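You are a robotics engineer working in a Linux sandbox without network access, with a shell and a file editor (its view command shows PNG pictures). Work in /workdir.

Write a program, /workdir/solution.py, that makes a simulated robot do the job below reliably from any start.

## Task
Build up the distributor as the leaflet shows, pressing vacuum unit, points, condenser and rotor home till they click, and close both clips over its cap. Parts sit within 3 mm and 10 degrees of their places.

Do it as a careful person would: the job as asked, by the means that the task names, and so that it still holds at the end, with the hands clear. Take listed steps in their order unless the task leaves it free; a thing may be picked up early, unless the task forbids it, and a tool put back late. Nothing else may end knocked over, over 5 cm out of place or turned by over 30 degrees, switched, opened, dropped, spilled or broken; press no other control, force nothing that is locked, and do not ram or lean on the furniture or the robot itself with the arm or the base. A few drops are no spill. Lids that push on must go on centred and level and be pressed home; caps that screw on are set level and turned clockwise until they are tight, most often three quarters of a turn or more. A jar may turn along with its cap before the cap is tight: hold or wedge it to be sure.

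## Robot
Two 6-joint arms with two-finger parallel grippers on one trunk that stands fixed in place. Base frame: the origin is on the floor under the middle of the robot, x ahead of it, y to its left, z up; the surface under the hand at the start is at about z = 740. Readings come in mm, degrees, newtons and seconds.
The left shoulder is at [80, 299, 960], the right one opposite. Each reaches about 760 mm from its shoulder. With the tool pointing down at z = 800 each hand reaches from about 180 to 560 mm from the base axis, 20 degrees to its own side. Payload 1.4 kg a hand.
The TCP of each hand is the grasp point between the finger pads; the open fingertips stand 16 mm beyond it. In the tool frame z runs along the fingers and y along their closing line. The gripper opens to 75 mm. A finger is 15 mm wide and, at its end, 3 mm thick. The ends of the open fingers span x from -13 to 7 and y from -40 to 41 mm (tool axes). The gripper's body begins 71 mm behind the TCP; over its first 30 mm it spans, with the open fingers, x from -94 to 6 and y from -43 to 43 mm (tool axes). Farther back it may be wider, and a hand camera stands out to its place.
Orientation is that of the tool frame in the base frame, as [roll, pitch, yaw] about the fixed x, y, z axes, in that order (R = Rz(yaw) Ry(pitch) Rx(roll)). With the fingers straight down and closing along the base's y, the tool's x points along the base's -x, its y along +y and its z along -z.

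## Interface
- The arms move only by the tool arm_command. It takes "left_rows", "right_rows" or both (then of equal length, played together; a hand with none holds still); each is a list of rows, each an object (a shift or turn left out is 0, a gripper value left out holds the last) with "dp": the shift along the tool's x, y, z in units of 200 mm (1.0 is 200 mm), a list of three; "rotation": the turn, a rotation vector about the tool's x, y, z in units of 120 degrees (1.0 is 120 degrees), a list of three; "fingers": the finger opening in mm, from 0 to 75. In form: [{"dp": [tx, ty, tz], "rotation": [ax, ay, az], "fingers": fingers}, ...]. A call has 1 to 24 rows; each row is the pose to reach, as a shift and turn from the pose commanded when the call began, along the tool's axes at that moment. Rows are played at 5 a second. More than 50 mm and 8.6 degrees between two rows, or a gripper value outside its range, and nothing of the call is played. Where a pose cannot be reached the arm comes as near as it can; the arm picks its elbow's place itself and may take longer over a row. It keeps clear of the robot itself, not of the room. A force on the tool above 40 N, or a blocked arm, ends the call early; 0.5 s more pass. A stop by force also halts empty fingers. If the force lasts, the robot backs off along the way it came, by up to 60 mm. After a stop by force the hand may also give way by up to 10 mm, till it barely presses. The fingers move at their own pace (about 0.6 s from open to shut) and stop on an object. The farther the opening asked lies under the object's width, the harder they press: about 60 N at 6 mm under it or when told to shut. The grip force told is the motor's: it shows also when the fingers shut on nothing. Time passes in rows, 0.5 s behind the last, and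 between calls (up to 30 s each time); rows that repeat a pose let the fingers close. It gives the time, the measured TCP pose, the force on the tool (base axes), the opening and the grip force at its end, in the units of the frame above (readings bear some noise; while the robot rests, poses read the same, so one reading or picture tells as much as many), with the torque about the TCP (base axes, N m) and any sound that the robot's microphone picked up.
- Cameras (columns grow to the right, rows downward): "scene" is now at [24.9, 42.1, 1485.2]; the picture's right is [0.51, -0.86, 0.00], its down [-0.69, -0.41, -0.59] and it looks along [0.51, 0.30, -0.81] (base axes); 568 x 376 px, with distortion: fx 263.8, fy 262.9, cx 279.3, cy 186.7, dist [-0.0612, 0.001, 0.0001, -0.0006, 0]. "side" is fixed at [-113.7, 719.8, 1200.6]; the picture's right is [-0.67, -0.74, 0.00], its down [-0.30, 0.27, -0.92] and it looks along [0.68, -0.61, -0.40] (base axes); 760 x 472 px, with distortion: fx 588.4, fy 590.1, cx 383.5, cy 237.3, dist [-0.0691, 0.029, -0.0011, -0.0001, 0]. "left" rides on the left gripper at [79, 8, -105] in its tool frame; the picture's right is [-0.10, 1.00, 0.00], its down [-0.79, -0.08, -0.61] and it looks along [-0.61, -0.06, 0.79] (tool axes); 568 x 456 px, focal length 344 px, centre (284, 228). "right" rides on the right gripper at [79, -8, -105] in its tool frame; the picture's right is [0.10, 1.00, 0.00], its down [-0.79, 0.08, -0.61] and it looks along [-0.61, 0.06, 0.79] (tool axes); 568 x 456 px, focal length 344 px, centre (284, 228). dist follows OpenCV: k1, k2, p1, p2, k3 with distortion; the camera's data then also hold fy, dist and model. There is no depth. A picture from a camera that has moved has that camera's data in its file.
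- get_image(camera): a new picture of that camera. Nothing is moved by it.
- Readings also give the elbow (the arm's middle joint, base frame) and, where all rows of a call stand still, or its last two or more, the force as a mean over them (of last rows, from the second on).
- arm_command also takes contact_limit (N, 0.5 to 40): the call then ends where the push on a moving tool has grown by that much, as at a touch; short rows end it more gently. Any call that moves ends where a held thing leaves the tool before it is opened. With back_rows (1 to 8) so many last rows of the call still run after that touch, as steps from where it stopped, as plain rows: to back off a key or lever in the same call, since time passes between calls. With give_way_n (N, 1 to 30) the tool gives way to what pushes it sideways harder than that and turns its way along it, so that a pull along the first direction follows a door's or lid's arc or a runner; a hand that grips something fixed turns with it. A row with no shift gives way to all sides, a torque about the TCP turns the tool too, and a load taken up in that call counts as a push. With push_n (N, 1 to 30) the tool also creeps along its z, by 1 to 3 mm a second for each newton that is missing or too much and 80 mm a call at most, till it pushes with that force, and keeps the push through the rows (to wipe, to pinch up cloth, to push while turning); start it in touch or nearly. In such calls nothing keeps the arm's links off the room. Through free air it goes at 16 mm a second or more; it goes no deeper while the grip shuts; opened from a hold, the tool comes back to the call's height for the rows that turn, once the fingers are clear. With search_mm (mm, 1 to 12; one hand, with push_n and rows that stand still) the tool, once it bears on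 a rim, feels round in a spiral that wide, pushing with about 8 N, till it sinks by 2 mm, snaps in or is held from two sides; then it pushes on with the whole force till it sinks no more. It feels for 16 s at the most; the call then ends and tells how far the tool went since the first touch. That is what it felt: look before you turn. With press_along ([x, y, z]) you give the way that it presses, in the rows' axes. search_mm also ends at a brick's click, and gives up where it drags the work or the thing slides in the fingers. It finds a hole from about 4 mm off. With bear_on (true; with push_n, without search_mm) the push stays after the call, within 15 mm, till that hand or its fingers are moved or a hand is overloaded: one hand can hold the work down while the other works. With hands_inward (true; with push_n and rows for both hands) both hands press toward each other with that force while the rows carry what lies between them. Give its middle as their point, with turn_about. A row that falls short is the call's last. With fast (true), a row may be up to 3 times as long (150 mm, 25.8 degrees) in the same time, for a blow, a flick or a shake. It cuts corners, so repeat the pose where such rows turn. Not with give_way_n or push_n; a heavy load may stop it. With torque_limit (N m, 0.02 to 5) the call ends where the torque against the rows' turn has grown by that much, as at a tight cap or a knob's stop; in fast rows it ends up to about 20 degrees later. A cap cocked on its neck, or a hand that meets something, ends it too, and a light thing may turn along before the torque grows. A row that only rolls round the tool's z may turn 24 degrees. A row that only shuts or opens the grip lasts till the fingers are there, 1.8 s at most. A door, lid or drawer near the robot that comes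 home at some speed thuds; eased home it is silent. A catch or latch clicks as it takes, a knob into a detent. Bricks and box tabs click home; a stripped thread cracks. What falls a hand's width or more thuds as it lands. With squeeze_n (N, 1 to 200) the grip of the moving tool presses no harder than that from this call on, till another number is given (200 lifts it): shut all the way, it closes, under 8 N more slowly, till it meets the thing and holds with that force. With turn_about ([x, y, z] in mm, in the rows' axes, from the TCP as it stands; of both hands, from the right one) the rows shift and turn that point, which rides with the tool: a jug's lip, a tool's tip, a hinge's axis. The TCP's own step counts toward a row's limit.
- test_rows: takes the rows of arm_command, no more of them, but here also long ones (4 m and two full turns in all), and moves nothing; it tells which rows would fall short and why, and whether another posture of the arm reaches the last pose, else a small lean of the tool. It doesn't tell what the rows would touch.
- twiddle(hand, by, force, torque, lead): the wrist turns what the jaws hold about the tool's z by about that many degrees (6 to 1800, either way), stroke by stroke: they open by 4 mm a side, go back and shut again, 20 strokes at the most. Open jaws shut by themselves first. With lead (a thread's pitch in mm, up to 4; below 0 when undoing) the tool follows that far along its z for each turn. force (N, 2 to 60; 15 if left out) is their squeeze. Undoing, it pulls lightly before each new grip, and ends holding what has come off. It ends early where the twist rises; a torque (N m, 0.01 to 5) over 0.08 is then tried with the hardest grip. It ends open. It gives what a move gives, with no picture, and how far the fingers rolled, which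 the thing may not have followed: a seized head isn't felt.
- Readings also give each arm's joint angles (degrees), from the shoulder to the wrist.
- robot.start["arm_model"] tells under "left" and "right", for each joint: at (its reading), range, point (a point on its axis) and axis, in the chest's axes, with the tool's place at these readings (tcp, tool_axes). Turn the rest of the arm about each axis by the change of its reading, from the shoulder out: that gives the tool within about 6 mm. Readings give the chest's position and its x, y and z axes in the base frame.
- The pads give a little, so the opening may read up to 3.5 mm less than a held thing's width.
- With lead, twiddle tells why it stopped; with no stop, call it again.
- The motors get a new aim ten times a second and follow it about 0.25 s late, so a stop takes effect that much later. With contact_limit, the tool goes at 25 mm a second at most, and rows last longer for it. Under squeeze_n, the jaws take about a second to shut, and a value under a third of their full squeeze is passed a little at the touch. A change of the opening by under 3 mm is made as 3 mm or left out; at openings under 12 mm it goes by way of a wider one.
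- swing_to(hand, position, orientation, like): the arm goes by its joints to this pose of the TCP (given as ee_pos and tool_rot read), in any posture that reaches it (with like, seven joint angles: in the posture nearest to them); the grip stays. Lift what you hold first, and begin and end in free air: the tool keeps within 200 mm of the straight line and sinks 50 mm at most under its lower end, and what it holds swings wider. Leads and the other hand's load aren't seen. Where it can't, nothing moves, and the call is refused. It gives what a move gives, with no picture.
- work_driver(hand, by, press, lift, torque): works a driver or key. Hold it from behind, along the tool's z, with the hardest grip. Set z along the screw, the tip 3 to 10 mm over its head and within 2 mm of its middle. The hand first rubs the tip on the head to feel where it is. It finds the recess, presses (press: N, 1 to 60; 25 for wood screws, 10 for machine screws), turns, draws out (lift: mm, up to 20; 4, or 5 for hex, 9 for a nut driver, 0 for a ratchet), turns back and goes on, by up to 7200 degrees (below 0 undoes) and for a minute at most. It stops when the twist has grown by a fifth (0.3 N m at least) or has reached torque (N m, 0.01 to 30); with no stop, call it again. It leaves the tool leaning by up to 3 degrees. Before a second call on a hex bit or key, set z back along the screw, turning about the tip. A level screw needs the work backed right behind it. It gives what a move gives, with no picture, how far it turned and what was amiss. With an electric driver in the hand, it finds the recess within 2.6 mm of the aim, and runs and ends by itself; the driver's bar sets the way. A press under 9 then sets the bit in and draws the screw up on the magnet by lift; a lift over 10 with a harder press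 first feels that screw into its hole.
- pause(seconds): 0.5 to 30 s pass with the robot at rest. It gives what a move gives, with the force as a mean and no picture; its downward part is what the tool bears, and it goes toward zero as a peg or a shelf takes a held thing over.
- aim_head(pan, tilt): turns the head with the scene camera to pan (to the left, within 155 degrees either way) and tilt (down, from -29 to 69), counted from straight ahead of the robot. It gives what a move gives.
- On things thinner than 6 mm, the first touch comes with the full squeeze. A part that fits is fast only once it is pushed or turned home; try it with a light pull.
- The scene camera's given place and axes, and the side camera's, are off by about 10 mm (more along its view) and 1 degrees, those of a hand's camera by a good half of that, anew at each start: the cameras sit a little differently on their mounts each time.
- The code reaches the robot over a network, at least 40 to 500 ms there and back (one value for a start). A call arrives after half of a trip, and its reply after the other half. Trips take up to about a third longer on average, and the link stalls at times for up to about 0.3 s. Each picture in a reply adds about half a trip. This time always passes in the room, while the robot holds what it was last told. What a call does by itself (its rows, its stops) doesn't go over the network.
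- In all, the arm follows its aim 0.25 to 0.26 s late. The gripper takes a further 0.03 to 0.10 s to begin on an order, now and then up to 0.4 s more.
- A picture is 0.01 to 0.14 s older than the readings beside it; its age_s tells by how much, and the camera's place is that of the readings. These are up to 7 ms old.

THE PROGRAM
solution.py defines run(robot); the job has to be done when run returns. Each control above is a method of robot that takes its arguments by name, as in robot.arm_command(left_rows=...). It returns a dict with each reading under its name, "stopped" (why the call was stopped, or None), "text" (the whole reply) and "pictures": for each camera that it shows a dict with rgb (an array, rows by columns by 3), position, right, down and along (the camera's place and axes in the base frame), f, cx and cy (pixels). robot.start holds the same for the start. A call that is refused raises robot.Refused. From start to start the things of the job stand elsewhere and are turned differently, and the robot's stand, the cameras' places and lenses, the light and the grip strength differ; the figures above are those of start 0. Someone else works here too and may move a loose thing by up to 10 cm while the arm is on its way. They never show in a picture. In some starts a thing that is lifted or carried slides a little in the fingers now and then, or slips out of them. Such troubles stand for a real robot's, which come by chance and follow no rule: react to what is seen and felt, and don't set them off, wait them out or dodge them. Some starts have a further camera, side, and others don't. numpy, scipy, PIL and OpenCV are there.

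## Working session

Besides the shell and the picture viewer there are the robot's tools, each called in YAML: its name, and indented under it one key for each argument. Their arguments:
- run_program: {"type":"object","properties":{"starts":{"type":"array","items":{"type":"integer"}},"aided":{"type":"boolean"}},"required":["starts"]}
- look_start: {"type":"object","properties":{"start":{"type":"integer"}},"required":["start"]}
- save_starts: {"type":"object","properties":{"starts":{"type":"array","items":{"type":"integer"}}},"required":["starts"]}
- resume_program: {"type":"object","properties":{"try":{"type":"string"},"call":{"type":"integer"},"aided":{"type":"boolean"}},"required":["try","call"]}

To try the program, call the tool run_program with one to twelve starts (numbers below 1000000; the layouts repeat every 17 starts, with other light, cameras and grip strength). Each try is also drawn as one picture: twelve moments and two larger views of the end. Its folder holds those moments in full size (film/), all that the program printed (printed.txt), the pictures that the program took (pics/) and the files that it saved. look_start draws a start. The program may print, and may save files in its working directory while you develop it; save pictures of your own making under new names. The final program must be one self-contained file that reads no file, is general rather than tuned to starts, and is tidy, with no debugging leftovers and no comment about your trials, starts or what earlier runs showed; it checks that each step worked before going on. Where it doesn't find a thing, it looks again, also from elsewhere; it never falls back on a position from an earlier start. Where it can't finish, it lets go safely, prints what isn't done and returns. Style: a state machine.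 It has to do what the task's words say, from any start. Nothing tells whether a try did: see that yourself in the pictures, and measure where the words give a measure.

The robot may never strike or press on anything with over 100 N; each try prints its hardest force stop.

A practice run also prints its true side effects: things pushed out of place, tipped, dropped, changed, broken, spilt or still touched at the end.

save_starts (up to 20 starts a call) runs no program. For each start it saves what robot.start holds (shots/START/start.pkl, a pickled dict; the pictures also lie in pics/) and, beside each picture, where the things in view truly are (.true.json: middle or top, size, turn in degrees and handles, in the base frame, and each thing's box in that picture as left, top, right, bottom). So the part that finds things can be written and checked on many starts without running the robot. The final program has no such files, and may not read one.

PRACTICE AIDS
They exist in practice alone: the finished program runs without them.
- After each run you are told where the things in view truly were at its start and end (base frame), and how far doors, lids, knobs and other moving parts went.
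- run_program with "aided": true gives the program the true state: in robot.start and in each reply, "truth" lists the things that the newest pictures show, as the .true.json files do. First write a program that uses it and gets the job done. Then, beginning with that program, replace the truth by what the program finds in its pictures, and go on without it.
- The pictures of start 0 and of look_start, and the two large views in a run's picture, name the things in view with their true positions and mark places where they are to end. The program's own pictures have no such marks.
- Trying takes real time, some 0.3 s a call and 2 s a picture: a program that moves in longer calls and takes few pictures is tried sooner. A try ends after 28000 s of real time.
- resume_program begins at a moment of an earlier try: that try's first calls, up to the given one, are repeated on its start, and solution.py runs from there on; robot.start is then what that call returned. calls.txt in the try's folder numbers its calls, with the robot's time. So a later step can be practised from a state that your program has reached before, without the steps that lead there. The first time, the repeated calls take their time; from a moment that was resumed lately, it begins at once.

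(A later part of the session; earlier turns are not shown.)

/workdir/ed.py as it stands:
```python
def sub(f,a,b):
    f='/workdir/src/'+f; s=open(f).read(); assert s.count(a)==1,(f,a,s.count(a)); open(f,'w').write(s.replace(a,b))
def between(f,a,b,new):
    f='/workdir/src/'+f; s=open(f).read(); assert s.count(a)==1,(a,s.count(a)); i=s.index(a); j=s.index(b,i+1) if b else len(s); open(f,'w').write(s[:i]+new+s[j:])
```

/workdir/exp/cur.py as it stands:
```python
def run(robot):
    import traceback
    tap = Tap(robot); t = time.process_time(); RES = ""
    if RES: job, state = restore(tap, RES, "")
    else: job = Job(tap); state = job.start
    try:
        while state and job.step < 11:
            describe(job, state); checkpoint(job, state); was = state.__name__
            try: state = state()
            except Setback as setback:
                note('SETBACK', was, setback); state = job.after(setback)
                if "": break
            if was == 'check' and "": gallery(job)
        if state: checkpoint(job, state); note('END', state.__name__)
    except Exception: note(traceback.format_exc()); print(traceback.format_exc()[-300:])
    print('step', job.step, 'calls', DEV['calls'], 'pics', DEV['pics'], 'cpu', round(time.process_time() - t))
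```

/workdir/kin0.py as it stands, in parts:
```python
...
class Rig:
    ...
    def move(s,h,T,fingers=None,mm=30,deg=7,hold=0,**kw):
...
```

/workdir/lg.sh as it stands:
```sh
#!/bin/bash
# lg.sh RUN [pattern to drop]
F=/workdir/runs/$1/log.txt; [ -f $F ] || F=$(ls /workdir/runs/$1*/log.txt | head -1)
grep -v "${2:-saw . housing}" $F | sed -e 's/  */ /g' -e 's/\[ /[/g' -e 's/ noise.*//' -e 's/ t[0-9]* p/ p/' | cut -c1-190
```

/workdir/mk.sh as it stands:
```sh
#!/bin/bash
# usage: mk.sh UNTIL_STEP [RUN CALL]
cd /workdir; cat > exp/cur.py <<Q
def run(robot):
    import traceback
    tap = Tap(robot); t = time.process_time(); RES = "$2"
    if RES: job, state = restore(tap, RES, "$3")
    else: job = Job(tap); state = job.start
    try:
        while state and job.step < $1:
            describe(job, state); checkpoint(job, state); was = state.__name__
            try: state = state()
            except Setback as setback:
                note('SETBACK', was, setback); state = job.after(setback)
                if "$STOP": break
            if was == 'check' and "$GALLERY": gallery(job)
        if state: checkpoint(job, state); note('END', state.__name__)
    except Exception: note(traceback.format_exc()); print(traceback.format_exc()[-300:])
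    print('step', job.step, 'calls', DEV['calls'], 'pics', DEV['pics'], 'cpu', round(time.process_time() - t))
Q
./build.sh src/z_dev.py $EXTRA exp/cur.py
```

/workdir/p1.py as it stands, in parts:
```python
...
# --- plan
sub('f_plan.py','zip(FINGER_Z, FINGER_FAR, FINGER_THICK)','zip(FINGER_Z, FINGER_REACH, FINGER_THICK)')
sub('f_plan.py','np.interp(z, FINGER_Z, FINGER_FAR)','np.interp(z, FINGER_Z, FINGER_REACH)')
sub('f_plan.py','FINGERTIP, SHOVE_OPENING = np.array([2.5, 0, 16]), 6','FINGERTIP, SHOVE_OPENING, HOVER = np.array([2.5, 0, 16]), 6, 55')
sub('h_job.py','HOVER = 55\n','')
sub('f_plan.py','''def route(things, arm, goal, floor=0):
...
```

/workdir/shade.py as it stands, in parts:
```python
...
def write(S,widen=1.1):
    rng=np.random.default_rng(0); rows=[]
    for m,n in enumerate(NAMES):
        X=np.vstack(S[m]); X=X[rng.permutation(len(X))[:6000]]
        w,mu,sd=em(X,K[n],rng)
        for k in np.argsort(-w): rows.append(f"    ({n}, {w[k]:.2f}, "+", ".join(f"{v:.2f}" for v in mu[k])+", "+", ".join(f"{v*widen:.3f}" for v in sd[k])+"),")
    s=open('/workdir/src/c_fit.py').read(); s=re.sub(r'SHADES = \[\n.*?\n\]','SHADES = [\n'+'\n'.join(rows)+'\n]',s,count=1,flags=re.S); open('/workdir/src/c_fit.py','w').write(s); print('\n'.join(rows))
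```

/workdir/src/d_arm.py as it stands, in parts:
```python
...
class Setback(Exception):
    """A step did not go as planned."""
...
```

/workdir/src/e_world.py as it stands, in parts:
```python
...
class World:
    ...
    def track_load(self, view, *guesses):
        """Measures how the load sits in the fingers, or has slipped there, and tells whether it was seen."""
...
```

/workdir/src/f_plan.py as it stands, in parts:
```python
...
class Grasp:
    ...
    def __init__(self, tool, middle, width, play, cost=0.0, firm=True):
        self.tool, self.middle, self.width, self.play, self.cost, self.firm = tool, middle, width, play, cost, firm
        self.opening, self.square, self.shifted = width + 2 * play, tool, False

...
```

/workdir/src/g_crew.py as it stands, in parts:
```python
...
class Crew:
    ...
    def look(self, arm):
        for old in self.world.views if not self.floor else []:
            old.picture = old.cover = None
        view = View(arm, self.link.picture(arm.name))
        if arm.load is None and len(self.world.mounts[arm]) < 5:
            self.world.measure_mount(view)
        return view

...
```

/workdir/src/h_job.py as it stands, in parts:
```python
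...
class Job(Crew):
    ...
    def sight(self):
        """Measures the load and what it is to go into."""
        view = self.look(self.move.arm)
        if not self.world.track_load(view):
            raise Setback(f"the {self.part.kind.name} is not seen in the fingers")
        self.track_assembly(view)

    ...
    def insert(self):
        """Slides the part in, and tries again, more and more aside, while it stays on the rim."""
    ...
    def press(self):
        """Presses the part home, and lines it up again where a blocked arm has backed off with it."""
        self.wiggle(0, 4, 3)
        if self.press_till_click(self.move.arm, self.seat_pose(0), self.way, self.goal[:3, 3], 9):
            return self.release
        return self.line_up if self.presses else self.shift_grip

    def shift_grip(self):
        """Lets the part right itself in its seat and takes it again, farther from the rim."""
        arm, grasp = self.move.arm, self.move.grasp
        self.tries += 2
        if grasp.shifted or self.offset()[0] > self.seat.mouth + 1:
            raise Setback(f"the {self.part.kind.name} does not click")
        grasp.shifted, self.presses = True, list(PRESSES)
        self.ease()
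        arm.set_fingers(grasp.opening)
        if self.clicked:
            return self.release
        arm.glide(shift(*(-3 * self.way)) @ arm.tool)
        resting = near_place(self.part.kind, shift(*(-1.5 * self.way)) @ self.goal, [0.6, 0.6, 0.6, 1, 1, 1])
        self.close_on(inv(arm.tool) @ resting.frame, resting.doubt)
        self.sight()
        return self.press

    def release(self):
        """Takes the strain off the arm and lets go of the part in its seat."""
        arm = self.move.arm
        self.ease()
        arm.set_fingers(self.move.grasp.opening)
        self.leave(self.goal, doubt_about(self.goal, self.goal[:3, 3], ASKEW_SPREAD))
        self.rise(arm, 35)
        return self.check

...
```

```bash
cd /workdir && cat > /tmp/e.py <<'E'
import sys; sys.path.insert(0,'/workdir')
from ed import *
s=open('src/h_job.py').read()
a=s.index('    def shift_grip'); b=s.index('    def release')
open('src/h_job.py','w').write(s[:a]+s[b:])
sub('h_job.py','''        return self.line_up if self.presses else self.shift_grip
''','''        if not self.presses:
            raise Setback(f"the {self.part.kind.name} does not click")
        return self.line_up
''')
sub('f_plan.py','''        self.opening, self.square, self.shifted = width + 2 * play, tool, False''','''        self.opening, self.square = width + 2 * play, tool''')
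sub('h_job.py','''        """Measures the load and what it is to go into."""
        view = self.look(self.move.arm)
        if not self.world.track_load(view):''','''        """Measures the load, unless its seat hides too much of it, and what it is to go into."""
        view = self.look(self.move.arm)
        if not (self.world.track_load(view) or self.docked):''')
E
python3 /tmp/e.py; grep -n "shifted" src/[a-h]*.py; ./lg.sh 054_start122 | awk '{c=substr($1,2)+0} c>=127 && c<=200' | cut -c1-230; ./lg.sh 054_start121 | awk '{c=substr($1,2)+0} c>=173 && c<=204'
```

```text
[127 p30] saw r plate 0.61 0.24 0.95 at [474.27 -308.67 822.95] miss [0.05 -0.4 -0.16 0.03 0.04 0.38]
[127 p30] STATE choose 
[127 p30] STATE approach points right tilt 45/45 w17 cost 17.3 final False firm False shoved False from [713.76 -185.18 747. ] to [405.25 -132.95 747.05]
[130 p31] saw r points 0.55 0.54 1.00 at [713.25 -187.09 746.95] miss [-0. 2.1 0. 0.01 0. 0.29]
[130 p31] STATE choose 
[130 p31] STATE approach points right tilt 45/45 w17 cost 17.2 final False firm False shoved False from [713.25 -187.09 746.95] to [413.18 -147.34 747.06]
[132 p32] saw r points 0.54 0.48 1.00 at [715.09 -186.14 746.99] miss [0. 0.23 0. -0.02 -0. 0.05]
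[132 p32] STATE grip 
[133 p32] glide [2.6 -0.5 4.6] lag [-0.1 1. -0.4 0.1 -0.1 -0.1]
[134 p33] saw r points 0.56 0.50 1.00 at [715.23 -185.84 746.96] miss [-0.11 1.02 0.5 0. 0.01 0.31]
[135 p33] glide [-0.6 0. -2.9] lag [-0.2 0.8 -0.6 0.5 0.3 -0.1]
[136 p33] glide [-0.6 0.9 0.2] lag [-0.4 0.9 -0.7 0.5 -0.4 -0.1]
[137 p33] glide [0.2 1.4 -0. ] lag [-0.4 0.7 -0.3 0.2 -0.3 -0.1]
[138 p33] glide [0.9 0.7 1.5] lag [-0.3 -1.1 1.4 -0.8 -0.2 -0.1]
[139 p33] glide [1.5 -1.1 1.4] lag [-0.1 -1.1 1.2 -0.5 0.3 -0.1]
[141 p33] glide [-0.1 -1.1 -3. ] lag [-0.1 -1.4 0.2 0. 0.1 0.1]
[143 p34] held points 0.63 0.70 0.96 vs prior [0. 0. -0. 0. 0. 0.] open 16.0
[143 p34] STATE convey 
[143 p34] STATE set_down points right tilt 46/-20 w17 cost 10.1 final False firm False shoved False from [715.23 -185.84 746.96] to [326.6 -299.84 755.95]
[146 p35] held points 0.66 0.69 0.99 vs prior [0.91 -0.09 -1.42 -1.64 -1.3 -0.57] open 16.0
[147 p35] glide [-3.8 -1.4 -2.6] lag [0.3 0.4 0.2 -0.1 0.5 0.1]
[148 p35] glide [2.3 0.3 1.4] lag [0.4 0.4 0.1 -0.5 0.4 -0.1]
[150 p35] glide [0.8 -0.3 1.1] lag [0.4 -0.6 -0.4 0.2 -0.3 0.5]
[150 p35] STATE choose 
[150 p35] STATE approach points right tilt 27/-39 w13.6 cost 4.1 final False firm False shoved False from [318.1 -299.84 754. ] to [318.1 -296.38 746. ]
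[153 p36] saw r plate 0.55 0.34 0.32 at [474.29 -308.57 822.8 ] miss [0.06 -0.36 -0.65 -0.08 0.07 0.94]
[153 p36] saw r points 0.49 0.45 1.00 at [320.61 -295.12 754.04] miss [-0.54 -0. 0. -0. 0.06 0.01]
[153 p36] STATE grip 
[154 p36] TEXT None None [] ["right hand out of reach, approached as far as the arm can: row 11 (row 11: the arm would meet the robot's body; short by 7.0 mm and 0.0 degrees)"]
[154 p36] SETBACK grip the right arm was stopped: out of reach
[154 p36] STATE recover 
[156 p36] TEXT None None [] ["right hand out of reach, approached as far as the arm can: row 1 (row 1: the arm would meet the robot's body; short by 4.0 mm and 1.0 degrees)"]
[156 p36] SETBACK recover the right arm was stopped: out of reach
[156 p36] STATE recover 
[157 p36] STATE choose 
[157 p36] STATE approach points right tilt 0/0 w17 cost 11.7 final False firm False shoved False from [320.61 -295.12 754.04] to [411.69 -148.49 754.06]
[161 p37] saw r points 0.60 0.48 1.00 at [321.22 -295.37 754.01] miss [-0.18 0. 0. 0. -0.07 0. ]
[161 p37] STATE grip 
[162 p37] glide [-2.8 -0.7 -1.7] lag [0.2 0.5 0.3 -0.3 -0.4 0.5]
[163 p38] saw r points 0.60 0.32 1.00 at [321.17 -295.29 754.01] miss [-0.08 -0.45 0.32 -0.8 -0.07 -0.11]
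[164 p38] glide [-1.1 1.2 -1.2] lag [0.1 0.3 0.3 -0.3 0. -0.3]
[165 p38] glide [-0.5 -0.7 0.1] lag [0.2 0.3 0.3 -0.5 0.4 0. ]
[167 p38] glide [0.7 -0.1 1.9] lag [0.1 -0.5 -0.3 0. 0. -0.1]
[169 p39] held points 0.59 0.48 0.95 vs prior [0. 0. -0. 0. 0. 0.] open 16.0
[169 p39] STATE convey 
[169 p39] STATE set_down points right tilt 2/2 w17 cost 9.7 final False firm False shoved False from [321.17 -295.29 754.01] to [411.6 -148.54 754.06]
[171 p40] held points 0.60 0.59 0.96 vs prior [0.19 0.1 -0.13 -0.02 -0.31 -0.73] open 16.0
[172 p40] glide [-1.9 -0.5 -0.1] lag [0.1 0.7 0. -0.3 -0. 0.3]
[173 p40] glide [-0.3 0.1 -0.7] lag [-0.2 0.5 -0.2 -0.5 -0.2 -0.1]
[175 p40] glide [1.4 0.1 -0.4] lag [-0.1 -1.1 -0. 0.2 -0.1 -0.1]
[175 p40] STATE choose 
[175 p40] STATE approach points right tilt -36/30 w13.6 cost 4.1 final False firm False shoved False from [407.31 -141.2 754. ] to [316.37 -296.85 746. ]
[178 p41] saw r points 0.56 0.63 1.00 at [405.31 -140.51 754. ] miss [0.07 -0. 0. -0. 0.01 0. ]
[178 p41] STATE grip 
[179 p41] glide [0.6 1.4 0.4] lag [-0.3 0.4 -0. -0.5 0.4 0.3]
[180 p42] saw r points 0.62 0.63 1.00 at [405.4 -140.75 754. ] miss [-0.1 0.11 -0.48 0.48 -0.01 -0.06]
[181 p42] glide [0.4 -0.2 1.4] lag [-0.3 0.9 -0. -0.1 0.4 -0.2]
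[182 p42] glide [-1.1 -0.6 -1.2] lag [-0.3 0.8 -0.2 0. 0.5 -0.5]
[183 p42] glide [-0.7 -1. -1.7] lag [-0.2 0.6 -0.4 0.3 0.5 -0.4]
[184 p42] glide [1.4 0.4 1.5] lag [-0.1 -0.7 -0.1 0.2 0.4 0.1]
[185 p42] glide [-0.3 0.1 -1.1] lag [0.2 0.6 0. 0.2 0.4 -0.4]
[187 p42] glide [0.3 0.7 0.3] lag [0.2 -0.8 0.1 0.4 0.2 -0.2]
[188 p42] TEXT stopped in row 6 (right hand): the held thing left the tool; the commanded pose is now the measured one None [] []
[188 p42] SETBACK grip the right arm was stopped: stopped in row 6 (right hand): the held thing left the tool; the commanded pose is now the measured one
[188 p42] STATE recover 
[191 p42] glide [-0.8 -0.8 -0.8] lag [0.2 0.7 -0.8 0.1 -0.4 0.4]
[191 p42] STATE choose 
[191 p42] STATE seek 
[194 p43] saw r plate 0.59 0.59 0.68 at [474.13 -308.76 822.83] miss [-0.07 -0.42 0.21 0.01 -0.05 -0.57]
[196 p44] saw r plate 0.59 0.72 0.88 at [474.05 -308.86 822.81] miss [-0.01 -0.36 0. 0.01 -0.15 0.02]
[196 p44] saw r points 0.66 0.43 1.00 at [395.56 -118.86 748.5 ] miss [-0. 0. -0.12 0.03 0.02 0. ]
[196 p44] STATE choose 
[196 p44] STATE approach points right tilt 27/-39 w13.6 cost 14.2 final False firm False shoved False from [395.56 -118.86 748.5 ] to [318.1 -292.08 759.94]
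[199 p45] saw r points 0.62 0.64 1.00 at [393.52 -118.24 748.49] miss [-0. 0.01 0.2 0.05 0.01 0. ]
[199 p45] STATE grip 
[200 p45] glide [-0.1 -1.4 0.4] lag [-0.1 0.7 0.2 -0.4 0.4 -0.4]
[173 p38] STATE check 
[173 p38] STATE choose 
[173 p38] STATE approach condenser left tilt 27/27 w24 cost 3.1 final True firm True shoved False from [528.74 64.47 748.45] to [460.41 -98.88 816.06]
[179 p39] saw l condenser 0.54 0.53 1.00 at [536.09 69.73 748.43] miss [0. 0.01 -0.31 0.05 -0.01 0. ]
[179 p39] STATE choose 
[179 p39] STATE approach condenser left tilt 27/27 w24 cost 3.2 final True firm True shoved False from [536.09 69.73 748.43] to [460.39 -98.86 816.05]
[181 p40] saw l plate 0.38 0.60 0.15 at [456.47 -73.36 821.16] miss [0.04 0.01 -0.07 0.02 -0.02 0.02]
[181 p40] saw l condenser 0.55 0.49 1.00 at [536.26 70.63 748.42] miss [-0.01 0. -0.26 0.03 0.05 0. ]
[181 p40] STATE grip 
[182 p40] glide [-1.1 -0.7 1.4] lag [0.2 1.4 -0.7 0.5 0.1 -0. ]
[183 p41] saw l condenser 0.52 0.49 1.00 at [536.24 70.65 748.34] miss [-0.13 0.21 -0.98 0.12 0.03 -0.3 ]
[184 p41] glide [-4.8 1.5 -3.5] lag [0.2 1.1 -0.6 -0.1 -0. -0.1]
[185 p41] glide [0.8 1.2 -2.8] lag [0.4 0.4 0.1 -0.4 0.2 0.1]
[186 p41] glide [-0. -0.7 -3.1] lag [0.3 -0.7 -0.6 0.6 0.2 0.1]
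[187 p41] glide [0.1 0.4 -0.9] lag [-0.3 -0.6 -0.5 0.4 0.1 -0.1]
[188 p41] glide [-0.7 -0. 0.2] lag [-0.3 -0.6 -0.5 0.2 0.1 -0.1]
[190 p41] glide [-1.5 0.4 -4.9] lag [-0.2 -1.3 -0.1 -0. 0.1 -0.1]
[192 p42] held condenser 0.54 0.60 0.98 vs prior [-0. 0. -0. 0. 0. 0.] open 22.9
[192 p42] STATE convey 
[192 p42] STATE line_up condenser left tilt 26/26 w24 cost 1.4 final True firm True shoved False from [536.24 70.65 748.34] to [460.39 -98.85 816.04]
[194 p43] held condenser 0.50 0.65 0.98 vs prior [-0.41 -0.11 0.4 -0.41 -0.1 -1.12] open 22.9
[194 p43] saw l plate 0.49 0.58 0.70 at [456.62 -73.66 821.37] miss [0.49 -0.77 0.48 0.04 0.01 0.28]
[194 p43] SIGHT miss [-6.78 2.54 9.83] rot [1.3 1.3 0.5] F [5.2 -2.6 0.2] truth [([457.0, -97.0, 836.0], 88.0, 2)]
[195 p43] glide [-1.6 -0.2 -0.5] lag [-0.4 -0.5 -0.5 0.1 -0.2 -0.1]
[196 p44] held condenser 0.54 0.56 0.97 vs prior [-0.36 -0.29 0.67 -0.68 -1.23 0.56] open 22.9
[196 p44] saw l plate 0.50 0.59 0.72 at [456.64 -73.77 821.37] miss [0.3 -0.79 -0.02 0.1 -0.04 0.13]
[196 p44] SIGHT miss [-1.53 -1.22 12.96] rot [-1.3 -0.8 -1.5] F [-2.6 1. -1.7] truth [([462.0, -100.0, 840.0], 88.0, 1)]
[196 p44] STATE insert 
[196 p44] SETBACK insert the left arm cannot reach a pose
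[196 p44] STATE recover 
[198 p44] glide [2.5 -2.1 5.4] lag [-0.3 1.2 -0. 0.5 0.2 -0.1]
[198 p44] STATE convey 
[198 p44] STATE set_down condenser left tilt 25/25 w24 cost 1.0 final False firm True shoved False from [536.26 71.07 748.33] to [340.61 -204.22 739.49]
[200 p45] held condenser 0.56 0.36 0.98 vs prior [-0.33 -0.17 0.99 0.34 -0.98 1.39] open 22.9
[201 p45] glide [-0.6 -0.2 1.3] lag [0. 0.9 -0. -0.2 0.4 0.4]
[202 p45] glide [-0.4 0.5 -0.1] lag [0. 0.7 0.4 -0.7 0.3 0.1]
[204 p45] glide [1.1 -1.5 -1.2] lag [0. -1. 0.2 0.4 0.2 0. ]
[204 p45] STATE choose 
[204 p45] STATE approach condenser right tilt 0/1 w24 cost 0.2 final True firm True shoved False from [340.61 -204.22 748.45] to [460.6 -99.24 816.21]
```

```bash
cd /workdir && ./mk.sh 11
```

```text
(no output)
```

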